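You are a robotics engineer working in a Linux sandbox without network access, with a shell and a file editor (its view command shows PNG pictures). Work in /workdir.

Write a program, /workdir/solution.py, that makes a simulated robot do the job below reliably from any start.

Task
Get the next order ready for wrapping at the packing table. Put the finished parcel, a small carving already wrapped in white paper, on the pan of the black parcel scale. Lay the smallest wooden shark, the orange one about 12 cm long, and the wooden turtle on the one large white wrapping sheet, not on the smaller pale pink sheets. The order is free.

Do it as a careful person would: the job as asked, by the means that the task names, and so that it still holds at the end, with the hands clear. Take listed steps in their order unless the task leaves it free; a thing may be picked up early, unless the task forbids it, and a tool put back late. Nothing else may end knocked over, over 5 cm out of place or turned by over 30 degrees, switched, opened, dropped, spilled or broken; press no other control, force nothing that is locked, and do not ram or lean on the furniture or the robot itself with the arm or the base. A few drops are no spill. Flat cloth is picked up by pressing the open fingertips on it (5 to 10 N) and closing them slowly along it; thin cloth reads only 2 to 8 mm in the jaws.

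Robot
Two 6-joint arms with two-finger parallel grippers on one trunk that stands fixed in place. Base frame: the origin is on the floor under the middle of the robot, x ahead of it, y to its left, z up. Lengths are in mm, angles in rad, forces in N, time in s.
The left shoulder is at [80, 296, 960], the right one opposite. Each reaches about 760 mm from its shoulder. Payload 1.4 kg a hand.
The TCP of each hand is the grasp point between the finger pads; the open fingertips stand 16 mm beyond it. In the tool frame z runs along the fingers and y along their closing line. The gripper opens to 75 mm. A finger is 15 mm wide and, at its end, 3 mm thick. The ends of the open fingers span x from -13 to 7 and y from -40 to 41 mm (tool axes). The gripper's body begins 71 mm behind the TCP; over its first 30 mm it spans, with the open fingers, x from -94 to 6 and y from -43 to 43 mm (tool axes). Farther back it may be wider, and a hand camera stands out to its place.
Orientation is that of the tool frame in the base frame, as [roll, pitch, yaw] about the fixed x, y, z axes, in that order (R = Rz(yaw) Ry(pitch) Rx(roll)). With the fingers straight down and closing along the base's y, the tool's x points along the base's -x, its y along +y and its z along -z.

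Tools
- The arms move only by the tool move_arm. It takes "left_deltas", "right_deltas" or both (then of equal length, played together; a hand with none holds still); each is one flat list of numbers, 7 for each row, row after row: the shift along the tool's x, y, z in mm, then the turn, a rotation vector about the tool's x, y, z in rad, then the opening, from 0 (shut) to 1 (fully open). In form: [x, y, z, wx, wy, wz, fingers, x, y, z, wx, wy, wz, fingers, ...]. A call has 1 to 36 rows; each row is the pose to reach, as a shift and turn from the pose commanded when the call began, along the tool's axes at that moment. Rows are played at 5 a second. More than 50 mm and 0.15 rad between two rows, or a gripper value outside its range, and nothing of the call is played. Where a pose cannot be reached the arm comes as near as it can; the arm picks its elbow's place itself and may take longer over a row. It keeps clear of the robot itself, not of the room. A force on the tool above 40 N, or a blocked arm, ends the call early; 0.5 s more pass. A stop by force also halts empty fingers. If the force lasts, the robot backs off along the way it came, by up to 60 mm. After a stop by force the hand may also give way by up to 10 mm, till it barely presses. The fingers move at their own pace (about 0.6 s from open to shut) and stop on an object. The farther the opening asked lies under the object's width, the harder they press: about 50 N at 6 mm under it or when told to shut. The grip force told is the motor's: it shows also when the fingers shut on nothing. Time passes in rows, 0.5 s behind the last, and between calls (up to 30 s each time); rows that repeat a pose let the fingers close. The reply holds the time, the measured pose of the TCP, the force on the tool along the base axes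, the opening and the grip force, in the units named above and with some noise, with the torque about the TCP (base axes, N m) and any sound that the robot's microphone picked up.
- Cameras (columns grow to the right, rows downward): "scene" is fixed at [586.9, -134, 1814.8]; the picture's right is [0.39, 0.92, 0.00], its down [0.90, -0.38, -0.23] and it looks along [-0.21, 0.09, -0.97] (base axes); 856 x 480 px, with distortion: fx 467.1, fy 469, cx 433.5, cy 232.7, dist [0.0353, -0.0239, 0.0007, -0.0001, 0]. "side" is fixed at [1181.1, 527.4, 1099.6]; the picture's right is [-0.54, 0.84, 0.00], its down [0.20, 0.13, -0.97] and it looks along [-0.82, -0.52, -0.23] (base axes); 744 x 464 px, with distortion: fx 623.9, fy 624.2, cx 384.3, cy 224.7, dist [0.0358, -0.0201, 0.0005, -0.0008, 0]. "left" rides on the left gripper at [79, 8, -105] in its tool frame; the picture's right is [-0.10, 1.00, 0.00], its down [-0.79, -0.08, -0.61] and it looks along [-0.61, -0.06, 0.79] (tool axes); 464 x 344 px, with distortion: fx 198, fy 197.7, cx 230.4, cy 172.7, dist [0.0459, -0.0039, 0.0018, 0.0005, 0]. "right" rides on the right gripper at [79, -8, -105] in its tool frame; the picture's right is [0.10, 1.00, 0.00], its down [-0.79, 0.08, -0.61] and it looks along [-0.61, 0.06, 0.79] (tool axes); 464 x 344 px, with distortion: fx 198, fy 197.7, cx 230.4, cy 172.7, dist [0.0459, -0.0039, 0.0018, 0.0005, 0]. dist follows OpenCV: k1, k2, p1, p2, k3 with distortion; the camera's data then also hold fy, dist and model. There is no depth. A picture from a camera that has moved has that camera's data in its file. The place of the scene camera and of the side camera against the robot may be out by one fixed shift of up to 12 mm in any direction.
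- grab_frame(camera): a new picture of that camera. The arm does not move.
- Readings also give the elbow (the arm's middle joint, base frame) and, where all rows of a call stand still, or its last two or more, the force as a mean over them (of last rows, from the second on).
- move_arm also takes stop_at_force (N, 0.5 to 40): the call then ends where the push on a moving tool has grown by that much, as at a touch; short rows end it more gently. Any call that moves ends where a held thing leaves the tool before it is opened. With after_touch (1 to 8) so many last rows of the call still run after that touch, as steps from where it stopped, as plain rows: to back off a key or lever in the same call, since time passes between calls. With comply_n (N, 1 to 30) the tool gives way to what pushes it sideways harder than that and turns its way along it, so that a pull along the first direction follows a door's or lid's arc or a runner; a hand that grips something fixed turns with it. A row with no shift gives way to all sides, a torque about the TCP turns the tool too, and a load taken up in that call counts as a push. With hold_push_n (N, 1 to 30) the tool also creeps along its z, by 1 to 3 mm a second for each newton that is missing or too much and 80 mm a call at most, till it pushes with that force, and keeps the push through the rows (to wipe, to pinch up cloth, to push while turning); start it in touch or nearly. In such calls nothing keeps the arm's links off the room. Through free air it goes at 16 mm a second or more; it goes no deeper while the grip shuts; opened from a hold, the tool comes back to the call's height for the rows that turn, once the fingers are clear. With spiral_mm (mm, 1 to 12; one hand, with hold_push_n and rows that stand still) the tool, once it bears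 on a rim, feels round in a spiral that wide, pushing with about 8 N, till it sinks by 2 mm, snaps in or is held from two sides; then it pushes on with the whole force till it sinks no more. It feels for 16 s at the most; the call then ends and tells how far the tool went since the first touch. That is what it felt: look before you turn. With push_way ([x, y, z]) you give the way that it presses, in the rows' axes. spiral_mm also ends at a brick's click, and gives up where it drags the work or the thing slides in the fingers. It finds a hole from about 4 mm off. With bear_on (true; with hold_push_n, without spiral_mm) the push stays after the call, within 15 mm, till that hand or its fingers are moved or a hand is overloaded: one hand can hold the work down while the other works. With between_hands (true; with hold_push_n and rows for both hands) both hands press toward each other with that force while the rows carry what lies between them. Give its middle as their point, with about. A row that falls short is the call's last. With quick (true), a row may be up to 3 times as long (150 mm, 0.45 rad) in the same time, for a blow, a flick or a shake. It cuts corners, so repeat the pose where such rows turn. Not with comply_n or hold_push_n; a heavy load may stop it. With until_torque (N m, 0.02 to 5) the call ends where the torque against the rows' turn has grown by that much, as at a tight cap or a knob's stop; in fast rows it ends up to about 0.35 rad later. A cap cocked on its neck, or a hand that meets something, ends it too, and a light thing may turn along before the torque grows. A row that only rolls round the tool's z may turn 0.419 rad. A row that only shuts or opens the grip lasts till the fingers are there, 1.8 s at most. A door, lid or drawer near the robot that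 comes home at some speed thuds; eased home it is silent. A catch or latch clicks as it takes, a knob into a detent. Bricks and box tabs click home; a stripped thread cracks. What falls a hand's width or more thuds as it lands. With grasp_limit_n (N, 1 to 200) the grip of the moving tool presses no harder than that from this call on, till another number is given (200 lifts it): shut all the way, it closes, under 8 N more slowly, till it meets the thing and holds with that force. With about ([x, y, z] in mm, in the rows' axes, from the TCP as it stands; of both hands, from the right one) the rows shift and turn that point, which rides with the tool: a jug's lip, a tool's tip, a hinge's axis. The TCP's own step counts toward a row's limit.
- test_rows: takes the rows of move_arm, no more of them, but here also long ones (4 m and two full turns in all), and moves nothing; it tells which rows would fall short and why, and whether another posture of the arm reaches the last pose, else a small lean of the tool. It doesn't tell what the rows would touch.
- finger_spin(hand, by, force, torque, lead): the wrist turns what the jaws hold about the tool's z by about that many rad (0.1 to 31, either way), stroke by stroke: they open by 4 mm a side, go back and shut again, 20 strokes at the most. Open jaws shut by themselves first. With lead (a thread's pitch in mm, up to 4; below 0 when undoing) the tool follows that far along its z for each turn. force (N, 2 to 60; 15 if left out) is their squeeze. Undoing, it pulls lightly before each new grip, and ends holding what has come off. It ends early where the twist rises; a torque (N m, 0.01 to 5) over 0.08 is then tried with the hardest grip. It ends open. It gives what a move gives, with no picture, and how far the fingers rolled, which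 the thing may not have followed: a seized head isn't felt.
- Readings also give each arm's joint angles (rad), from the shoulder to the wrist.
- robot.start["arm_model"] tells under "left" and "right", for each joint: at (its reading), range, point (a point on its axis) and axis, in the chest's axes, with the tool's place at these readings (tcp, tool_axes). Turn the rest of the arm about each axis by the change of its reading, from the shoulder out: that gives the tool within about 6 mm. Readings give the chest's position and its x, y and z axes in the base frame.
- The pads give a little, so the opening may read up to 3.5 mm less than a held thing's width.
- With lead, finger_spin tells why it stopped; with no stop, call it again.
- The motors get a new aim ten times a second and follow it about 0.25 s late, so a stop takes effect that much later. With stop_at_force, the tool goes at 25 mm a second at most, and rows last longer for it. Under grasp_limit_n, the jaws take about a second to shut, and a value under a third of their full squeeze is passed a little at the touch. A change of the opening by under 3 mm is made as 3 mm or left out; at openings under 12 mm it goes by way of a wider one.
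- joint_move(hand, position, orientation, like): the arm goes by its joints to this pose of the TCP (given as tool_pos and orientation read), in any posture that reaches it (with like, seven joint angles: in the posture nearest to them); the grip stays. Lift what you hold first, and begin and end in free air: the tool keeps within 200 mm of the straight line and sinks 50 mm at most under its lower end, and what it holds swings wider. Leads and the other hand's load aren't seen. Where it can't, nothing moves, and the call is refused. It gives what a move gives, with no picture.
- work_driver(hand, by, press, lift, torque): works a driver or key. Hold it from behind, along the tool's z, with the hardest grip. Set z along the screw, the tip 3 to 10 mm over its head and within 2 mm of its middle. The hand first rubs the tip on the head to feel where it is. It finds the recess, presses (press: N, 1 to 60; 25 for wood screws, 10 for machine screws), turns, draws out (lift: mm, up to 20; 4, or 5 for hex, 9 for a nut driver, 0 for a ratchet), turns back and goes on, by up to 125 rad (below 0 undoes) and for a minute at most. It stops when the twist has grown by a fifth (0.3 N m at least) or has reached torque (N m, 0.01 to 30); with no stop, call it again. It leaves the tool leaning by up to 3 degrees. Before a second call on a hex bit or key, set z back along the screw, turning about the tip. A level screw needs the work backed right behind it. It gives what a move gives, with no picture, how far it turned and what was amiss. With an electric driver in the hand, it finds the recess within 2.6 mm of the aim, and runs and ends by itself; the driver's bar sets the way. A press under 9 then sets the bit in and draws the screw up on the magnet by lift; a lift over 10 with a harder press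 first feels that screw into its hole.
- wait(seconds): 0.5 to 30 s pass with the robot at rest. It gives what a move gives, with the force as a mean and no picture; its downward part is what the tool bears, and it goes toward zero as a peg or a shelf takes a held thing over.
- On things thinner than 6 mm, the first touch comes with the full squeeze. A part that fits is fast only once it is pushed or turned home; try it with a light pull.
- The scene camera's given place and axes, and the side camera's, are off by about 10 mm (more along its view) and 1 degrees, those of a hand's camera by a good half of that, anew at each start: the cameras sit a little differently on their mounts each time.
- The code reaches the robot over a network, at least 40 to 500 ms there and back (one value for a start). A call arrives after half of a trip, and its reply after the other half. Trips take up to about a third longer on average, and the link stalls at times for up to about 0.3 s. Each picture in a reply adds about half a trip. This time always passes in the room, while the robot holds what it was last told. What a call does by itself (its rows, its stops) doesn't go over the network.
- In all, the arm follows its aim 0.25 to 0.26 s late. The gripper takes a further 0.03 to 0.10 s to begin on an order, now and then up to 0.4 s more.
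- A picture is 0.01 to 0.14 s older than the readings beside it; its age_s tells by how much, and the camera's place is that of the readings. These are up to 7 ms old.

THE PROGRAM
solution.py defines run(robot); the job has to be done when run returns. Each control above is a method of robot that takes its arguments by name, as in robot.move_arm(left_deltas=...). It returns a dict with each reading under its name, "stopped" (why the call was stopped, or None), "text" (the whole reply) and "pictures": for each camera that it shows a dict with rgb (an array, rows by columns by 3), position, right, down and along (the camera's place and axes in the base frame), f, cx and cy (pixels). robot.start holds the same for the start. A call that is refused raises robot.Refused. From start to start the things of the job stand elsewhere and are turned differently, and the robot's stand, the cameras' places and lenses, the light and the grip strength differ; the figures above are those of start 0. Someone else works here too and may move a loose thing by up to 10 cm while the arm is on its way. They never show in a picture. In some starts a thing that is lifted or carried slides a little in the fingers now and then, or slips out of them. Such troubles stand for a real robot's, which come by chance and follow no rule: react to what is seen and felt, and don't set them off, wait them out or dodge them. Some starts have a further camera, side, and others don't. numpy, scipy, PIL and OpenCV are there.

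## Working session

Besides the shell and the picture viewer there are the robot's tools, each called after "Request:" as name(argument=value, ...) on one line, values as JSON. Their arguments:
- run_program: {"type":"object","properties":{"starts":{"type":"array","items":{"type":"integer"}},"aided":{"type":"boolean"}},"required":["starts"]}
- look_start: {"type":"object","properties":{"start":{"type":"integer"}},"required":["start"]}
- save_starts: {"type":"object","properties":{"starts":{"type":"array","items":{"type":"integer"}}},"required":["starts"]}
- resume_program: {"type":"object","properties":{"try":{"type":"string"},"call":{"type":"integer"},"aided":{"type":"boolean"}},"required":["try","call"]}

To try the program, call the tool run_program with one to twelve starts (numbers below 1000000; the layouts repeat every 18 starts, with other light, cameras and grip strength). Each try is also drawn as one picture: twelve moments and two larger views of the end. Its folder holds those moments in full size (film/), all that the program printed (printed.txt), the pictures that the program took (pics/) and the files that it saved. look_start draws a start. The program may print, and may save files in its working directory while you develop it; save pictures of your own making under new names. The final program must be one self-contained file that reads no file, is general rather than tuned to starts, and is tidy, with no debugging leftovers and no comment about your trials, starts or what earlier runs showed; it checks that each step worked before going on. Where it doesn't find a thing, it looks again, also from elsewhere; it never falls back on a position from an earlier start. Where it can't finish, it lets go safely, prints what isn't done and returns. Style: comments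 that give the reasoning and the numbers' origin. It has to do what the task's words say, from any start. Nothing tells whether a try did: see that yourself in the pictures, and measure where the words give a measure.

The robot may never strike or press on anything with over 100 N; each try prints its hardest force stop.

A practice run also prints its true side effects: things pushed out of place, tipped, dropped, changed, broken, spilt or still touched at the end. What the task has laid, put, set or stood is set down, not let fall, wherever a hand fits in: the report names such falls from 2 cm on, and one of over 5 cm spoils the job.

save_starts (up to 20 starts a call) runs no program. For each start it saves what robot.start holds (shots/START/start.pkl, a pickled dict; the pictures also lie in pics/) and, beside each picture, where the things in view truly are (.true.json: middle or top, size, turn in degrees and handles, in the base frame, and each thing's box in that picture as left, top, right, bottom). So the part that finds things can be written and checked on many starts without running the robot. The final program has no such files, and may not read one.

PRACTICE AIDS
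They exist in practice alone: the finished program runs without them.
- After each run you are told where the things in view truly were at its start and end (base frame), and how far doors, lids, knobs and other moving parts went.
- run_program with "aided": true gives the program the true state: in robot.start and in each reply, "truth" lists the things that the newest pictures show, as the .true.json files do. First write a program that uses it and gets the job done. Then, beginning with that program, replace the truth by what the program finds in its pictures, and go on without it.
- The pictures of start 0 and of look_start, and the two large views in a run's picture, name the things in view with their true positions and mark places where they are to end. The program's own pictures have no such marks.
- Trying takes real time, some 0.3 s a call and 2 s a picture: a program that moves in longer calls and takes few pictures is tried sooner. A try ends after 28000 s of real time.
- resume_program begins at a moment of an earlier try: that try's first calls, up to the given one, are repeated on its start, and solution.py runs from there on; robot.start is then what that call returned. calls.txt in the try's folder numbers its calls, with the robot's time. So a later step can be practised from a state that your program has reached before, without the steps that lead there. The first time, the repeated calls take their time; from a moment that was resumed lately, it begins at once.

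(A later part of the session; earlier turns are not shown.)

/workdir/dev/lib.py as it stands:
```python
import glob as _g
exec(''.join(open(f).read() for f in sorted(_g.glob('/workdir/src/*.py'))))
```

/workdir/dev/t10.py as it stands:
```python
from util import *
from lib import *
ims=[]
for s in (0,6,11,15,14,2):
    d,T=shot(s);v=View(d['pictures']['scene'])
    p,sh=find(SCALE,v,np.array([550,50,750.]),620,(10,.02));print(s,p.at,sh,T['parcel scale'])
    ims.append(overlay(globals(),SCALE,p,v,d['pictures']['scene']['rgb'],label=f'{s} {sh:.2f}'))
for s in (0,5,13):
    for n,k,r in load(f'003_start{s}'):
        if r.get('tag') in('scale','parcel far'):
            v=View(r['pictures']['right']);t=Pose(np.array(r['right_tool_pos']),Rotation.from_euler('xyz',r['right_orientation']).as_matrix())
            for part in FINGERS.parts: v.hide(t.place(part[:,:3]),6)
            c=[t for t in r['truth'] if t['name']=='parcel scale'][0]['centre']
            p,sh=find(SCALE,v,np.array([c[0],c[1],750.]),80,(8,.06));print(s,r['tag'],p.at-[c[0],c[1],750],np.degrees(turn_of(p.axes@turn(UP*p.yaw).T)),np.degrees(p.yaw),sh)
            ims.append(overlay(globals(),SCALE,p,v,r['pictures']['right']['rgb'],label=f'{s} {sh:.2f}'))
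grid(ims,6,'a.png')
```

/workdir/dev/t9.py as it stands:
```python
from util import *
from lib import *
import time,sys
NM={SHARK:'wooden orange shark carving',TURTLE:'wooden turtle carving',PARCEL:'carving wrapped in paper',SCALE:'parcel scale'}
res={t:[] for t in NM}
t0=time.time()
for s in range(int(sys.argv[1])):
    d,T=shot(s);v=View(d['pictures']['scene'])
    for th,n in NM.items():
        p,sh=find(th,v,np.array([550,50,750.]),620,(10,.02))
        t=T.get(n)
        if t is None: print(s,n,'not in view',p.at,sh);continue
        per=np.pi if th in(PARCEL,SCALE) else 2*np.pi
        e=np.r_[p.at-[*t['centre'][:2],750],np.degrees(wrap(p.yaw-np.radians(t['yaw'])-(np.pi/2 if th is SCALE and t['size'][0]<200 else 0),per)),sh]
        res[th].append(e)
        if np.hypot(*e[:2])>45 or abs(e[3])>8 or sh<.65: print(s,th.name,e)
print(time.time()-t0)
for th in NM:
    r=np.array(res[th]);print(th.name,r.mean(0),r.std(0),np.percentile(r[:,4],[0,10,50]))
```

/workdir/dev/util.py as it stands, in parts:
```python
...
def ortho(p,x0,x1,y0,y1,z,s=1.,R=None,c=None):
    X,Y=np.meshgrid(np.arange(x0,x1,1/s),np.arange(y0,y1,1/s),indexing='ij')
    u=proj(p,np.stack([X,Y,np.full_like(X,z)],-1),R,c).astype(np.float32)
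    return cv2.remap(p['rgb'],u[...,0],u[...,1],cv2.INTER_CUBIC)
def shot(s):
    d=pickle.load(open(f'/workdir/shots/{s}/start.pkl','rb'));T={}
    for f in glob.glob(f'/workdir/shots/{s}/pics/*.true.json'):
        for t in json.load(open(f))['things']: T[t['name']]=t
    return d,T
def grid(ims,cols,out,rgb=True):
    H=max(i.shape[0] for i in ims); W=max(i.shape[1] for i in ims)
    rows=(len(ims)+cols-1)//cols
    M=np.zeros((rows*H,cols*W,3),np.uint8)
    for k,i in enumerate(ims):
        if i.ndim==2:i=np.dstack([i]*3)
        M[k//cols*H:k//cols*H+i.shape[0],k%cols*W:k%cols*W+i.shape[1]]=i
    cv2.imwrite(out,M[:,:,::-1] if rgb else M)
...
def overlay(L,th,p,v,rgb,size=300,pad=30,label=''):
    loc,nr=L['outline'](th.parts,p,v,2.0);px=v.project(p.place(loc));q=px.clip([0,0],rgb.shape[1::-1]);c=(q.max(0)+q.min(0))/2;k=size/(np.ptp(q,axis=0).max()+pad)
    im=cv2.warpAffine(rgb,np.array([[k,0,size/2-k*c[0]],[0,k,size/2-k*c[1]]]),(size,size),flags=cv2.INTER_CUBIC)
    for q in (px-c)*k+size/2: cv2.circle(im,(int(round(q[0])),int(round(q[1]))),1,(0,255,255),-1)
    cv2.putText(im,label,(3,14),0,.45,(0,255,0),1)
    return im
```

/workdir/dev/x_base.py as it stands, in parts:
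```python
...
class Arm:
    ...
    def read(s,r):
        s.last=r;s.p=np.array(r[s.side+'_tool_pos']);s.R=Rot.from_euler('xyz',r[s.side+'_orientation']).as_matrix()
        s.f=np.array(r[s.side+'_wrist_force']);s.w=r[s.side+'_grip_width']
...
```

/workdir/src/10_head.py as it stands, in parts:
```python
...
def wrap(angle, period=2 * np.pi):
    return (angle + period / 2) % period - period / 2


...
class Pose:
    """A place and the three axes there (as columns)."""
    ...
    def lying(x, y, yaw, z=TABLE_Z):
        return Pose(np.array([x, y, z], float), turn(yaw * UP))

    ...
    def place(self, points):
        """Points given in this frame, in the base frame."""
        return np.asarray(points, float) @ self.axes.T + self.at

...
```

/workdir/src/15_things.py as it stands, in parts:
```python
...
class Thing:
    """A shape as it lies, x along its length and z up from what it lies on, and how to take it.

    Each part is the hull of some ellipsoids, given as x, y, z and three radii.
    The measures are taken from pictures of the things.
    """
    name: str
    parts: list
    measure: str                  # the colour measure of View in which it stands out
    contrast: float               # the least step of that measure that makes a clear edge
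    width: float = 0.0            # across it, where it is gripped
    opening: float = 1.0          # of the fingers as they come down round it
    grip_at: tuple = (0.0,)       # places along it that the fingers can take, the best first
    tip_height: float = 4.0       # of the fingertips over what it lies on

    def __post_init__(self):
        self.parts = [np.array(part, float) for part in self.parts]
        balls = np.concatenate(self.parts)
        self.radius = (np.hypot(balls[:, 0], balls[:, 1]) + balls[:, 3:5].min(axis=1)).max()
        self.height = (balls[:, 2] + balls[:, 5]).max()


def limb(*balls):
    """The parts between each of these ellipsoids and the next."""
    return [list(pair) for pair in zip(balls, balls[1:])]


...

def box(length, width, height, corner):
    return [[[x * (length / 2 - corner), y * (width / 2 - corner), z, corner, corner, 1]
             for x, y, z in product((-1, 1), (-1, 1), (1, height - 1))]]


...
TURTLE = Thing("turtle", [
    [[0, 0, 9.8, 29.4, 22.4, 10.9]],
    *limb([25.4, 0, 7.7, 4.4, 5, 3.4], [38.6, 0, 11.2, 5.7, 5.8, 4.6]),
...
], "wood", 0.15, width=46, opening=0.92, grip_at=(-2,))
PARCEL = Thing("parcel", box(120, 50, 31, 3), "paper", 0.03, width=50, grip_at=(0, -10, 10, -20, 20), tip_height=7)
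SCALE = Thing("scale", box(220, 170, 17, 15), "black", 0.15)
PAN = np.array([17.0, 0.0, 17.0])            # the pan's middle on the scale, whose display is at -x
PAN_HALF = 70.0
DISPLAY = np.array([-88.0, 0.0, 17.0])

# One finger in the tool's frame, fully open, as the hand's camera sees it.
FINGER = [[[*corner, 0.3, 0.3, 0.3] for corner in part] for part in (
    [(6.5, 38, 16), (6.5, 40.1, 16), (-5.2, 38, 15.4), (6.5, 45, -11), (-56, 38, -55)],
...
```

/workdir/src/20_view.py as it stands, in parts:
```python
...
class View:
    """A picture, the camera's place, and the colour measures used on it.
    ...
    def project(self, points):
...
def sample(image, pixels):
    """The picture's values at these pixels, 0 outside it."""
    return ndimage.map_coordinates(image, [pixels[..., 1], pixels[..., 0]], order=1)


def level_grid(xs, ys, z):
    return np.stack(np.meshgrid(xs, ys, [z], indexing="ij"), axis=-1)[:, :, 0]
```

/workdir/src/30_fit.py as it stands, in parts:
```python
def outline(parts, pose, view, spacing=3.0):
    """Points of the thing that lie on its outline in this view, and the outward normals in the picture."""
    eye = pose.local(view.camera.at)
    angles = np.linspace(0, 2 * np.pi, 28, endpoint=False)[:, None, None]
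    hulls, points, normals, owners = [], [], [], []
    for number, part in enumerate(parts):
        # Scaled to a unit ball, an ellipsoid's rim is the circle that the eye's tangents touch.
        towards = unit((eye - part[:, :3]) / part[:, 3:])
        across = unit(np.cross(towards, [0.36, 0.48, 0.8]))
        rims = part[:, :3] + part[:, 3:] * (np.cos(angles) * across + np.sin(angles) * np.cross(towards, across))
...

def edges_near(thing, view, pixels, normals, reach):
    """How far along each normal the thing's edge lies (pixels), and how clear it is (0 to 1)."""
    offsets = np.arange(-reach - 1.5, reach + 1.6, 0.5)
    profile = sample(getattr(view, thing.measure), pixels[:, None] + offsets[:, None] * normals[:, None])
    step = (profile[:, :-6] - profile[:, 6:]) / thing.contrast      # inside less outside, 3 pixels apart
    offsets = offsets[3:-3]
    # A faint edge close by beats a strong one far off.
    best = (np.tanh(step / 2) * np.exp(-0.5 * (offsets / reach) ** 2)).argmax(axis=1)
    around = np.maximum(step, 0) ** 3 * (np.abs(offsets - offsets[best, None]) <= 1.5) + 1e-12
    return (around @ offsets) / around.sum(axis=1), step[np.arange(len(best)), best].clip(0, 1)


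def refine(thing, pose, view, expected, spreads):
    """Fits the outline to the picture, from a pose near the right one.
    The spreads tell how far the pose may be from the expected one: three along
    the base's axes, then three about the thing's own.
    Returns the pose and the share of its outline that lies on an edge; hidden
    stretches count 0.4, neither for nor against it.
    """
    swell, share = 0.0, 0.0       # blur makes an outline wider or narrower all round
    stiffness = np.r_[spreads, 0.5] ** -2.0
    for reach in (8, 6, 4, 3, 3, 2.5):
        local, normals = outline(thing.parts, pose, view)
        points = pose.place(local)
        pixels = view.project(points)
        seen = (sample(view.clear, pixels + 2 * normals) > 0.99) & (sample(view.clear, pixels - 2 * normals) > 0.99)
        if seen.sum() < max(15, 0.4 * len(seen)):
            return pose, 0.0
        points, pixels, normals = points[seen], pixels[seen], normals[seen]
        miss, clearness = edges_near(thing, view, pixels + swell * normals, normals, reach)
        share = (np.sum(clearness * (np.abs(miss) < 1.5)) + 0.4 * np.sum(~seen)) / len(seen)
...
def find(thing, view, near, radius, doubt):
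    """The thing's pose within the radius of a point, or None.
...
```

View /workdir/dev/a.png

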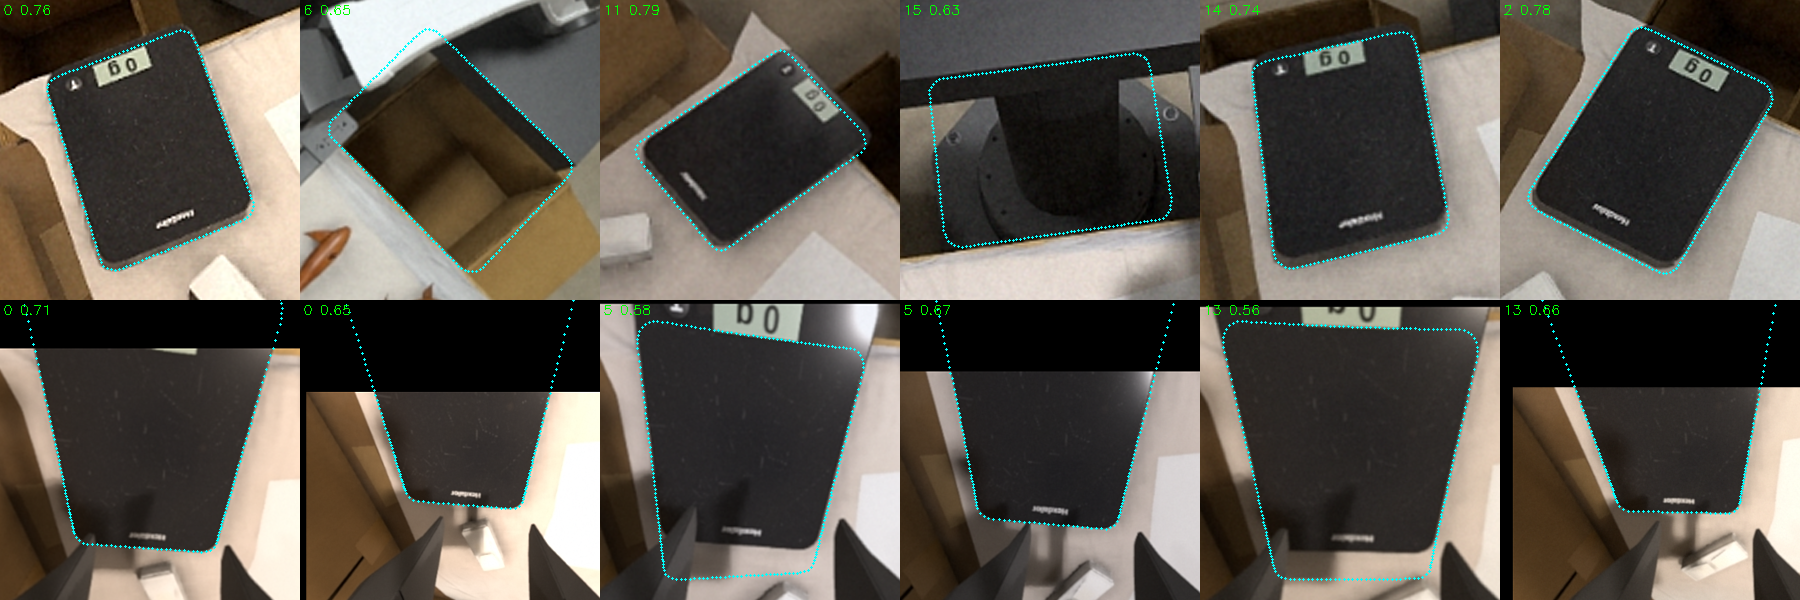

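```bash
cd /workdir/dev; cat > t11.py <<'E'
from util import *
from lib import *
ims=[];acc=[]
for s in range(58):
    d,T=shot(s);v=View(d['pictures']['scene']);c=T['parcel scale']['centre']
    off=[]
    p,sh=find(PARCEL,v,np.array([*T['carving wrapped in paper']['centre'][:2],750.]),60,(10,.02))
    o=p.at-[*T['carving wrapped in paper']['centre'][:2],750];o[2]=0
    g=Pose.lying(c[0]+o[0],c[1]+o[1],wrap(p.yaw-np.radians(T['carving wrapped in paper']['yaw']),np.pi))
    p,sh=refine(SCALE,g,v,g,[20,20,8,.01,.01,.05])
    G=p.place(level_grid(np.arange(-140,140,.5),np.arange(-110,110,.5),17))
    im=np.dstack([sample(d['pictures']['scene']['rgb'][...,k].astype(np.float32),v.project(G)) for k in range(3)])
    if sh>.72: acc.append(im)
m=np.median(acc,0);print(len(acc))
m=(255*(m/255)**.6).astype(np.uint8).copy()
for x in range(-140,140,10): cv2.line(m,(0,(x+140)*2),(12 if x%50 else 30,(x+140)*2),(255,0,0))
for y in range(-110,110,10): cv2.line(m,((y+110)*2,0),((y+110)*2,12 if y%50 else 30),(255,0,0))
grid([cv2.resize(m,None,fx=1.5,fy=1.5)],1,'a.png')
g=np.median(acc,0)[...,1]
print('x',[(x,int(g[(x+140)*2,220+44:220+54].mean())) for x in range(-118,-60,2)],[(x,int(g[(x+140)*2,280:320].mean())) for x in range(100,120,2)])
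print('y',[(y,int(g[80:110,(y+110)*2].mean())) for y in range(-40,42,2)],[(y,int(g[280:400,(y+110)*2].mean())) for y in list(range(-92,-76,2))+list(range(78,94,2))])
E
python t11.py
```

```text
57
x [(-118, 25), (-116, 36), (-114, 41), (-112, 41), (-110, 40), (-108, 39), (-106, 46), (-104, 92), (-102, 153), (-100, 168), (-98, 172), (-96, 178), (-94, 178), (-92, 178), (-90, 178), (-88, 177), (-86, 177), (-84, 175), (-82, 166), (-80, 129), (-78, 67), (-76, 44), (-74, 40), (-72, 38), (-70, 37), (-68, 37), (-66, 37), (-64, 37), (-62, 37)] [(100, 36), (102, 41), (104, 53), (106, 64), (108, 80), (110, 111), (112, 139), (114, 147), (116, 153), (118, 155)]
y [(-40, 39), (-38, 40), (-36, 41), (-34, 41), (-32, 42), (-30, 66), (-28, 127), (-26, 167), (-24, 174), (-22, 175), (-20, 174), (-18, 174), (-16, 175), (-14, 162), (-12, 116), (-10, 96), (-8, 117), (-6, 117), (-4, 103), (-2, 127), (0, 164), (2, 173), (4, 172), (6, 152), (8, 123), (10, 130), (12, 136), (14, 119), (16, 128), (18, 160), (20, 174), (22, 175), (24, 176), (26, 177), (28, 176), (30, 170), (32, 122), (34, 60), (36, 40), (38, 38), (40, 39)] [(-92, 164), (-90, 164), (-88, 162), (-86, 158), (-84, 144), (-82, 88), (-80, 43), (-78, 36), (78, 37), (80, 37), (82, 37), (84, 43), (86, 64), (88, 96), (90, 129), (92, 137)]
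```

View /workdir/dev/a.png

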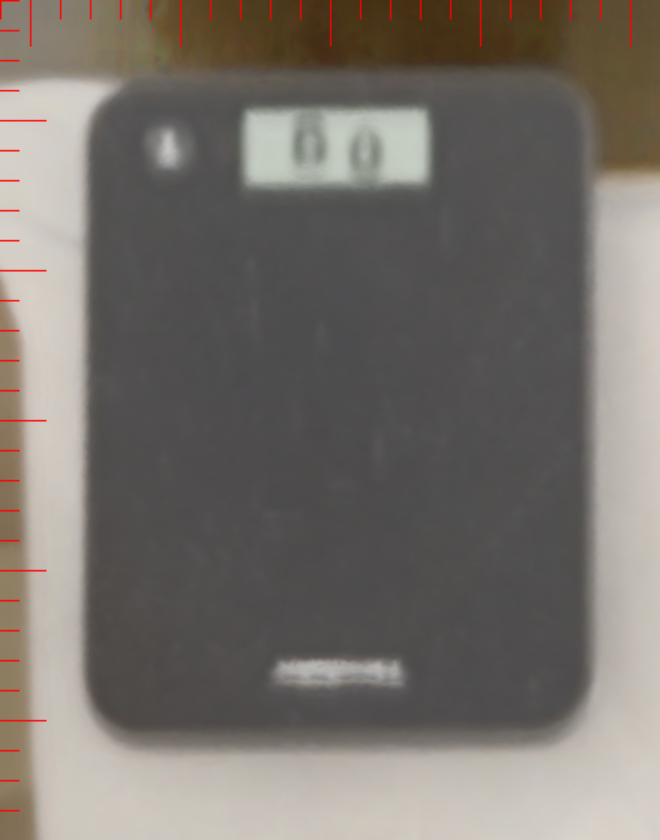

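```bash
cd /workdir; python - <<'E'
s=open('src/15_things.py').read()
s=s.replace("""    width: float = 0.0 ""","""    windows: list = ()            # parts within the outline that stand out the other way round
    width: float = 0.0 """)
s=s.replace("""    def __post_init__(self):
        self.parts = [np.array(part, float) for part in self.parts]
""","""    def __post_init__(self):
""")
s=s.replace("""    return [list(pair) for pair in zip(balls, balls[1:])]""","""    return [np.array(pair) for pair in zip(balls, balls[1:])]""")
s=s.replace("""def box(length, width, height, corner):
    return [[[x * (length / 2 - corner), y * (width / 2 - corner), z, corner, corner, 1]
             for x, y, z in product((-1, 1), (-1, 1), (1, height - 1))]]
""","""def box(xs, width, zs, corner):
    \"\"\"A box with rounded upright edges, from and to these x and z.\"\"\"
    half = width / 2 - corner
    return [np.array([[x, y, z, corner, corner, 0.5] for x, y, z in
                      product((xs[0] + corner, xs[1] - corner), (-half, half), (zs[0] + 0.5, zs[1] - 0.5))])]
""")
s=s.replace("    [[0, 0, 9.8, 29.4, 22.4, 10.9]],","    np.array([[0, 0, 9.8, 29.4, 22.4, 10.9]]),")
s=s.replace('box(120, 50, 31, 3)','box((-60, 60), 50, (0, 31), 3)')
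s=s.replace('box(220, 170, 17, 15), "black", 0.15)','box((-110, 110), 170, (0, 17), 17), "black", 0.15,\n              windows=box((-98, -73), 61, (16, 17), 1))')
s=s.replace("DISPLAY = np.array([-88.0, 0.0, 17.0])\n","")
s=s.replace("FINGER = [[[*corner, 0.3, 0.3, 0.3] for corner in part] for part in (","FINGER = [np.array([[*corner, 0.3, 0.3, 0.3] for corner in part]) for part in (")
open('src/15_things.py','w').write(s)
s=open('src/30_fit.py').read()
s=s.replace('''def outline(parts, pose, view, spacing=3.0):
    """Points of the thing that lie on its outline in this view, and the outward normals in the picture."""''','''def rim(parts, pose, view, spacing):
    """Points of these parts that lie on their outline in this view, and the outward normals in the picture."""''')
s=s.replace('''def edges_near(''','''def outline(thing, pose, view, spacing=3.0):
    """The rim of the thing and of its windows, with a point every so many pixels."""
    points, normals = rim(thing.parts, pose, view, spacing)
    if thing.windows:
        inner, inward = rim(thing.windows, pose, view, spacing)
        points, normals = np.r_[points, inner], np.r_[normals, -inward]
    return points, normals


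def edges_near(''')
s=s.replace("outline(thing.parts,","outline(thing,")
open('src/30_fit.py','w').write(s)
E
sed -i "s/L\['outline'\](th.parts,/L['outline'](th,/" dev/util.py
cd dev; python t10.py | cut -c1-110; python t9.py 58
```

```text
0 [ 426.94 -294.13  761.41] 0.673655228649112 {'name': 'parcel scale', 'centre': [430.0, -300.0, 757.0], 'size
6 [ 424.29 -277.97  743.01] 0.7420759490042022 {'name': 'parcel scale', 'centre': [380.0, -300.0, 757.0], 'siz
11 [ 430.13 -296.86  747.67] 0.723191906156994 {'name': 'parcel scale', 'centre': [430.0, -300.0, 757.0], 'siz
15 [ 371.69 -305.64  750.42] 0.6501095858487216 {'name': 'parcel scale', 'centre': [380.0, -300.0, 757.0], 'si
14 [ 346.49 -272.28  758.75] 0.6588637215750558 {'name': 'parcel scale', 'centre': [380.0, -300.0, 757.0], 'si
2 [ 396.7  -306.57  745.6 ] 0.7137050628662109 {'name': 'parcel scale', 'centre': [380.0, -300.0, 757.0], 'siz
0 scale [-11.36  -8.93   2.06] [-0.41  2.75  0.01] -0.24860164716982247 0.635445809276986
0 parcel far [-8.19 -7.94  4.66] [-1.01  3.17  0.03] -179.9733733880219 0.5797757600483141
5 scale [ 7.63  5.11 -6.8 ] [-0.41 -4.6  -0.01] -0.534886753755494 0.6851598375626193
5 parcel far [  7.76   9.17 -11.79] [-0.38 -3.41 -0.01] 179.40051498395187 0.6035600005603228
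13 scale [-4.01 -1.01  9.61] [-0.01 -0.   -0.  ] 3.858171022872846 0.6643052221227576
13 parcel far [-0.76 -4.25  9.57] [-0.53  0.79  0.  ] -175.95645682621205 0.5888481727013221
6 parcel [37.14 28.8  -0.37  1.49  0.98]
6 scale [44.29 22.03 -6.99  0.44  0.74]
7 shark [-46.65   5.33   0.14  -0.3    0.91]
14 shark [-31.38  38.3    1.21  -1.23   1.  ]
14 turtle [-34.12  44.74   1.65  -0.13   0.85]
26 shark [ 732.27  -73.93    0.95 -153.68    0.81]
33 shark [ 752.88 -486.77   -0.62  136.26    0.63]
37 shark [ 757.43 -398.06    0.75 -118.18    0.77]
37 turtle [ 760.58 -789.35    0.01   82.02    0.57]
42 parcel [46.24  3.19 -0.29  0.63  0.99]
42 scale [47.54 -0.56 -1.92 -0.28  0.81]
48 parcel [-384.77  278.37   -2.21  -72.24    0.88]
190.13478803634644
shark [ 39.79 -18.55   0.48  -1.8    0.95] [166.08  83.18   0.44  31.08   0.07] [0.63 0.91 0.98]
turtle [ 12.27 -15.71   0.13   1.44   0.91] [100.46 104.22   0.73  10.71   0.05] [0.57 0.86 0.92]
parcel [-7.15  1.25 -3.01 -1.48  0.97] [52.7  40.58  2.75  9.4   0.04] [0.84 0.91 0.98]
scale [ 3.18 -3.89 -1.93 -0.72  0.8 ] [16.58 17.73  6.15  0.71  0.11] [0.65 0.67 0.78]
```

View /workdir/dev/a.png

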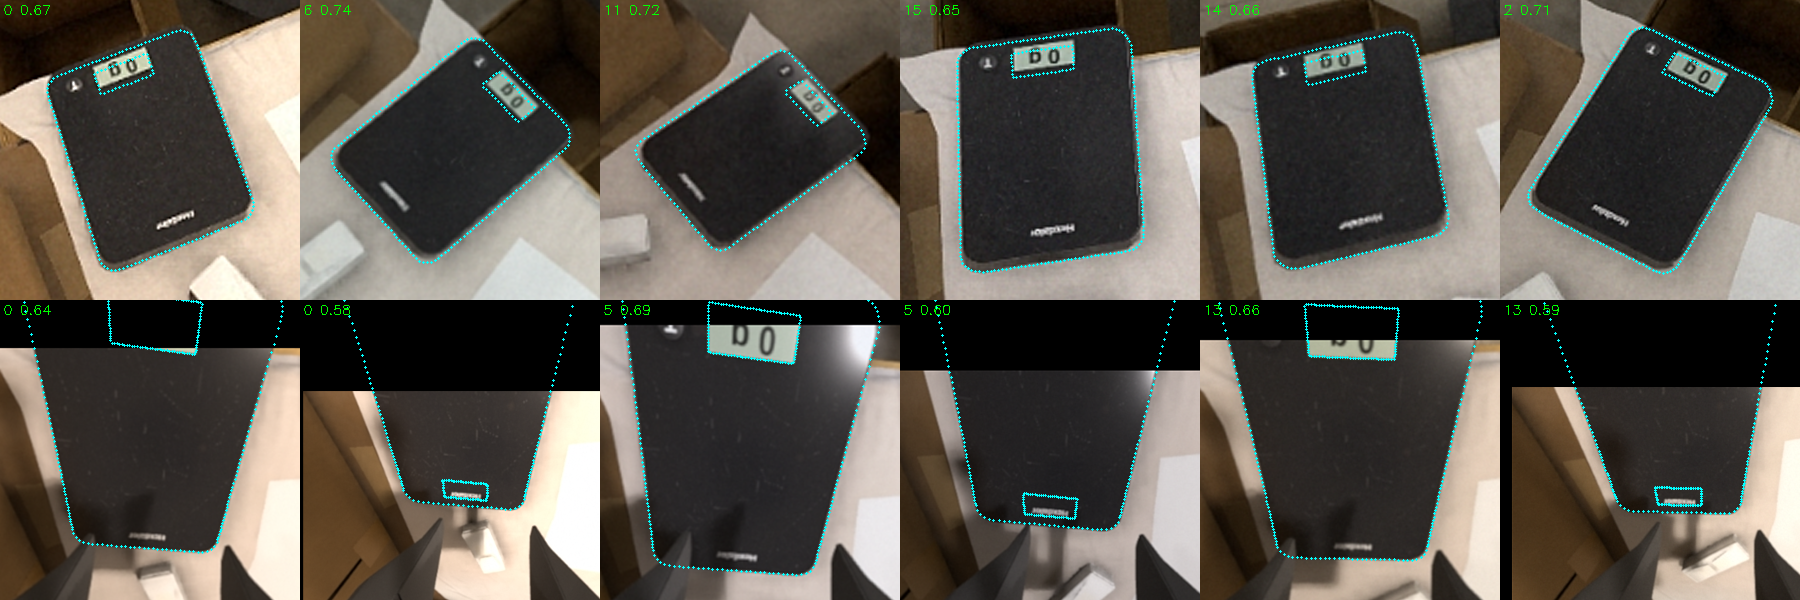

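```bash
cd /workdir/dev; cat > t12.py <<'E'
from util import *
from lib import *
ims=[]
for s in (26,33,37,48):
    d,T=shot(s);ims.append(d['pictures']['scene']['rgb']);print(s,d['pictures']['scene']['position'],d['pictures']['scene']['f'],T['carving wrapped in paper']['centre'])
grid(ims,2,'a.png')
P=np.array([[*shot(s)[0]['pictures']['scene']['position'],shot(s)[0]['pictures']['scene']['f']] for s in range(58)]);print(P.min(0),P.max(0))
P=np.array([[*shot(s)[0]['left_tool_pos'],*shot(s)[0]['right_tool_pos']] for s in range(58)]);print(P.min(0),P.max(0))
P=np.array([[np.degrees(wrap(shot(s)[0]['left_orientation'][2]-np.pi)),np.degrees(wrap(shot(s)[0]['right_orientation'][2]-np.pi))] for s in range(58)]);print(P.min(0),P.max(0))
print(sum('side' in shot(s)[0]['pictures'] for s in range(58)))
E
python t12.py
```

```text
26 [ 409.4  140.  1869.1] 333.6 [705.0, -290.0, 766.0]
33 [ 427.6   75.  1850.5] 453.8 [568.0, -299.0, 766.0]
37 [ 268.  -104.4 1805.5] 403.6 [642.0, -261.0, 766.0]
48 [ 596.9 -222.8 1781.3] 450.7 [577.0, -217.0, 766.0]
[ 239.9 -222.8 1764.3  333.6] [ 875.5  440.3 2187.3  653. ]
[ 275.   139.1  946.8  275.6 -447.4  944.2] [ 376.5  265.9 1026.3  292.  -412.3 1017.3]
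[-0.32 -0.49] [0.09 0.03]
58
```

View /workdir/dev/a.png

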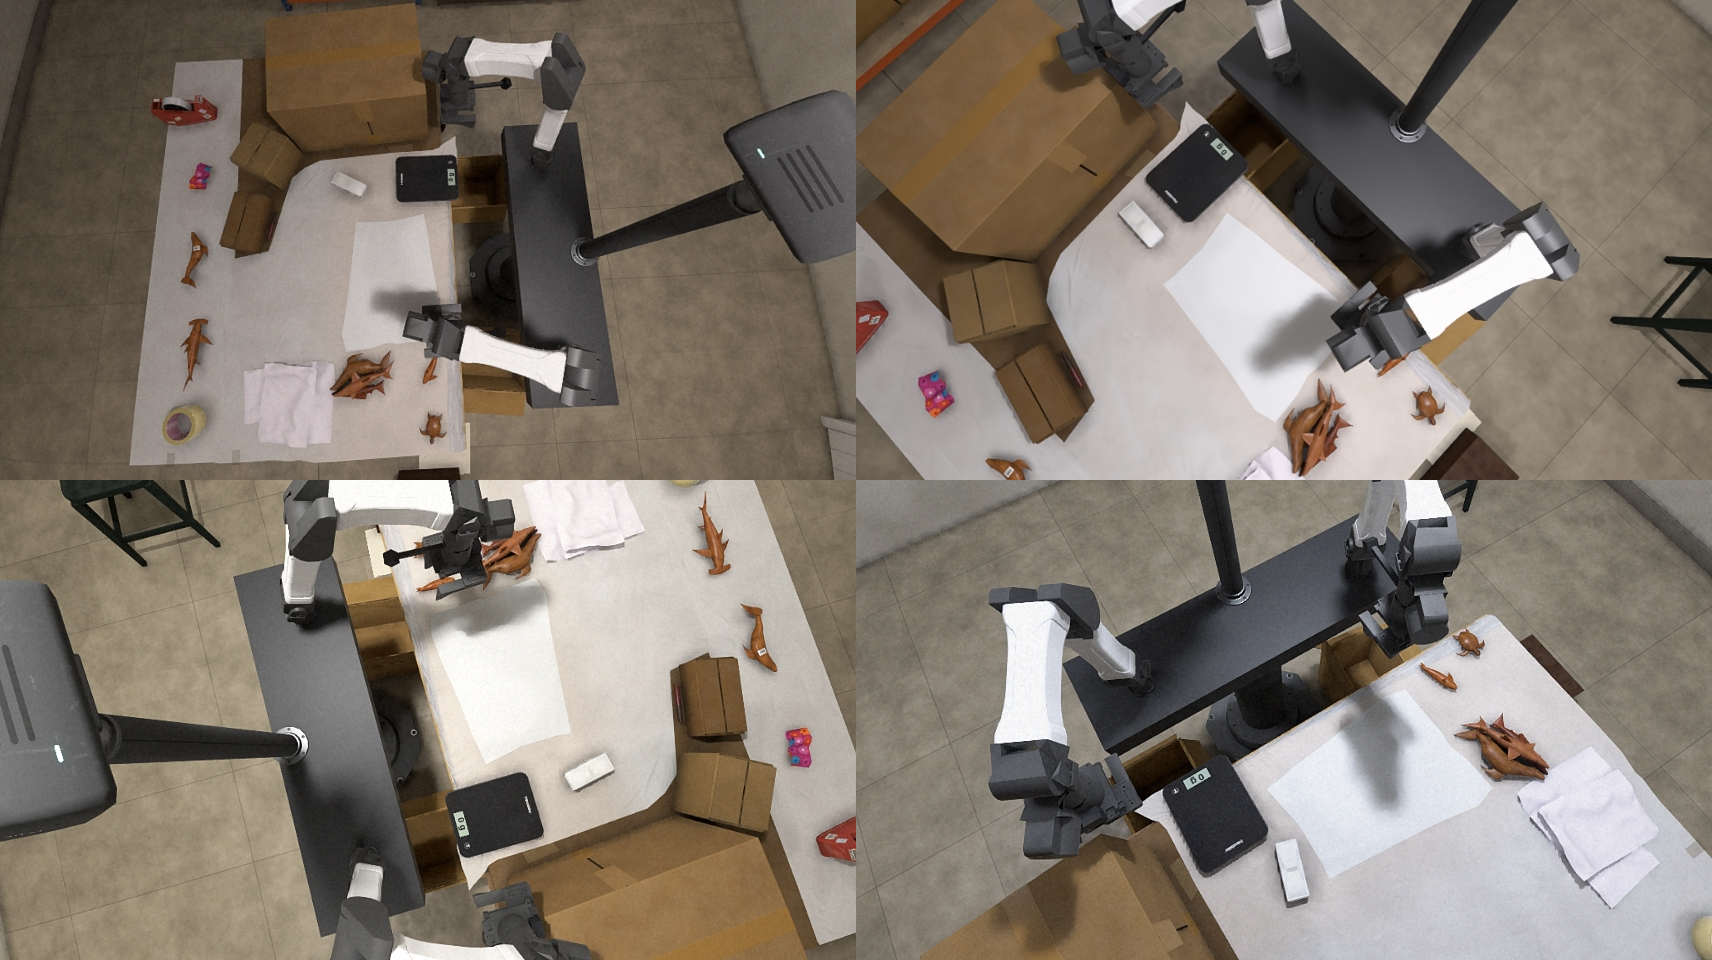

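```bash
cd /workdir/dev; cat > t13.py <<'E'
from util import *
from lib import *
import sys
XS=np.arange(220,1000,3.);YS=np.arange(-600,750,3.)
def largest(mask,size):
    mask=cv2.morphologyEx(mask.astype(np.uint8),cv2.MORPH_OPEN,cv2.getStructuringElement(cv2.MORPH_ELLIPSE,(size,size)))
    lab,n=ndimage.label(mask)
    return (lab==1+np.bincount(lab.ravel(),minlength=2)[1:].argmax())
def hull(mask):
    out=np.zeros(mask.shape,np.uint8)
    cv2.fillConvexPoly(out,cv2.convexHull(cv2.findNonZero(mask.astype(np.uint8))),1);return out>0
ims=[]
for s in range(int(sys.argv[1]),int(sys.argv[2])):
    d,T=shot(s);v=View(d['pictures']['scene'])
    px=v.project(level_grid(XS,YS,750));seen=sample(v.clear,px)>.99
    light=sample(v.light,px);red=cv2.GaussianBlur(sample(v.red,px),(0,0),1.5)
    lit=np.percentile(light[seen],80);pale=seen&(light>lit-.3);cr=np.median(red[pale])
    cloth=largest(pale&(red<cr+.1),7)
    top=hull(cloth)
    white=cv2.GaussianBlur(light*0.2-red,(0,0),2)
    lo,hi=np.percentile(white[cloth],[45,92])
    sheet=hull(largest(cloth&(white>(lo+hi)/2),25))
    wood=top&(red>cr+.15)
    im=ortho(d['pictures']['scene'],220,1000,-600,750,750,1/3.)
    im=im[:len(XS),:len(YS)].copy()
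    for m,c in((cloth,(0,0,255)),(sheet,(0,200,0)),(wood,(255,0,0))):
        cv2.drawContours(im,cv2.findContours(m.astype(np.uint8),cv2.RETR_LIST,cv2.CHAIN_APPROX_NONE)[0],-1,c,1)
    cv2.putText(im,f'{s} {hi-lo:.3f} {sheet.sum()*9/100:.0f}',(5,20),0,.5,(0,255,0),2);ims.append(im)
grid(ims,4,'a.png')
E
python t13.py 0 20
```

```text
(no output)
```

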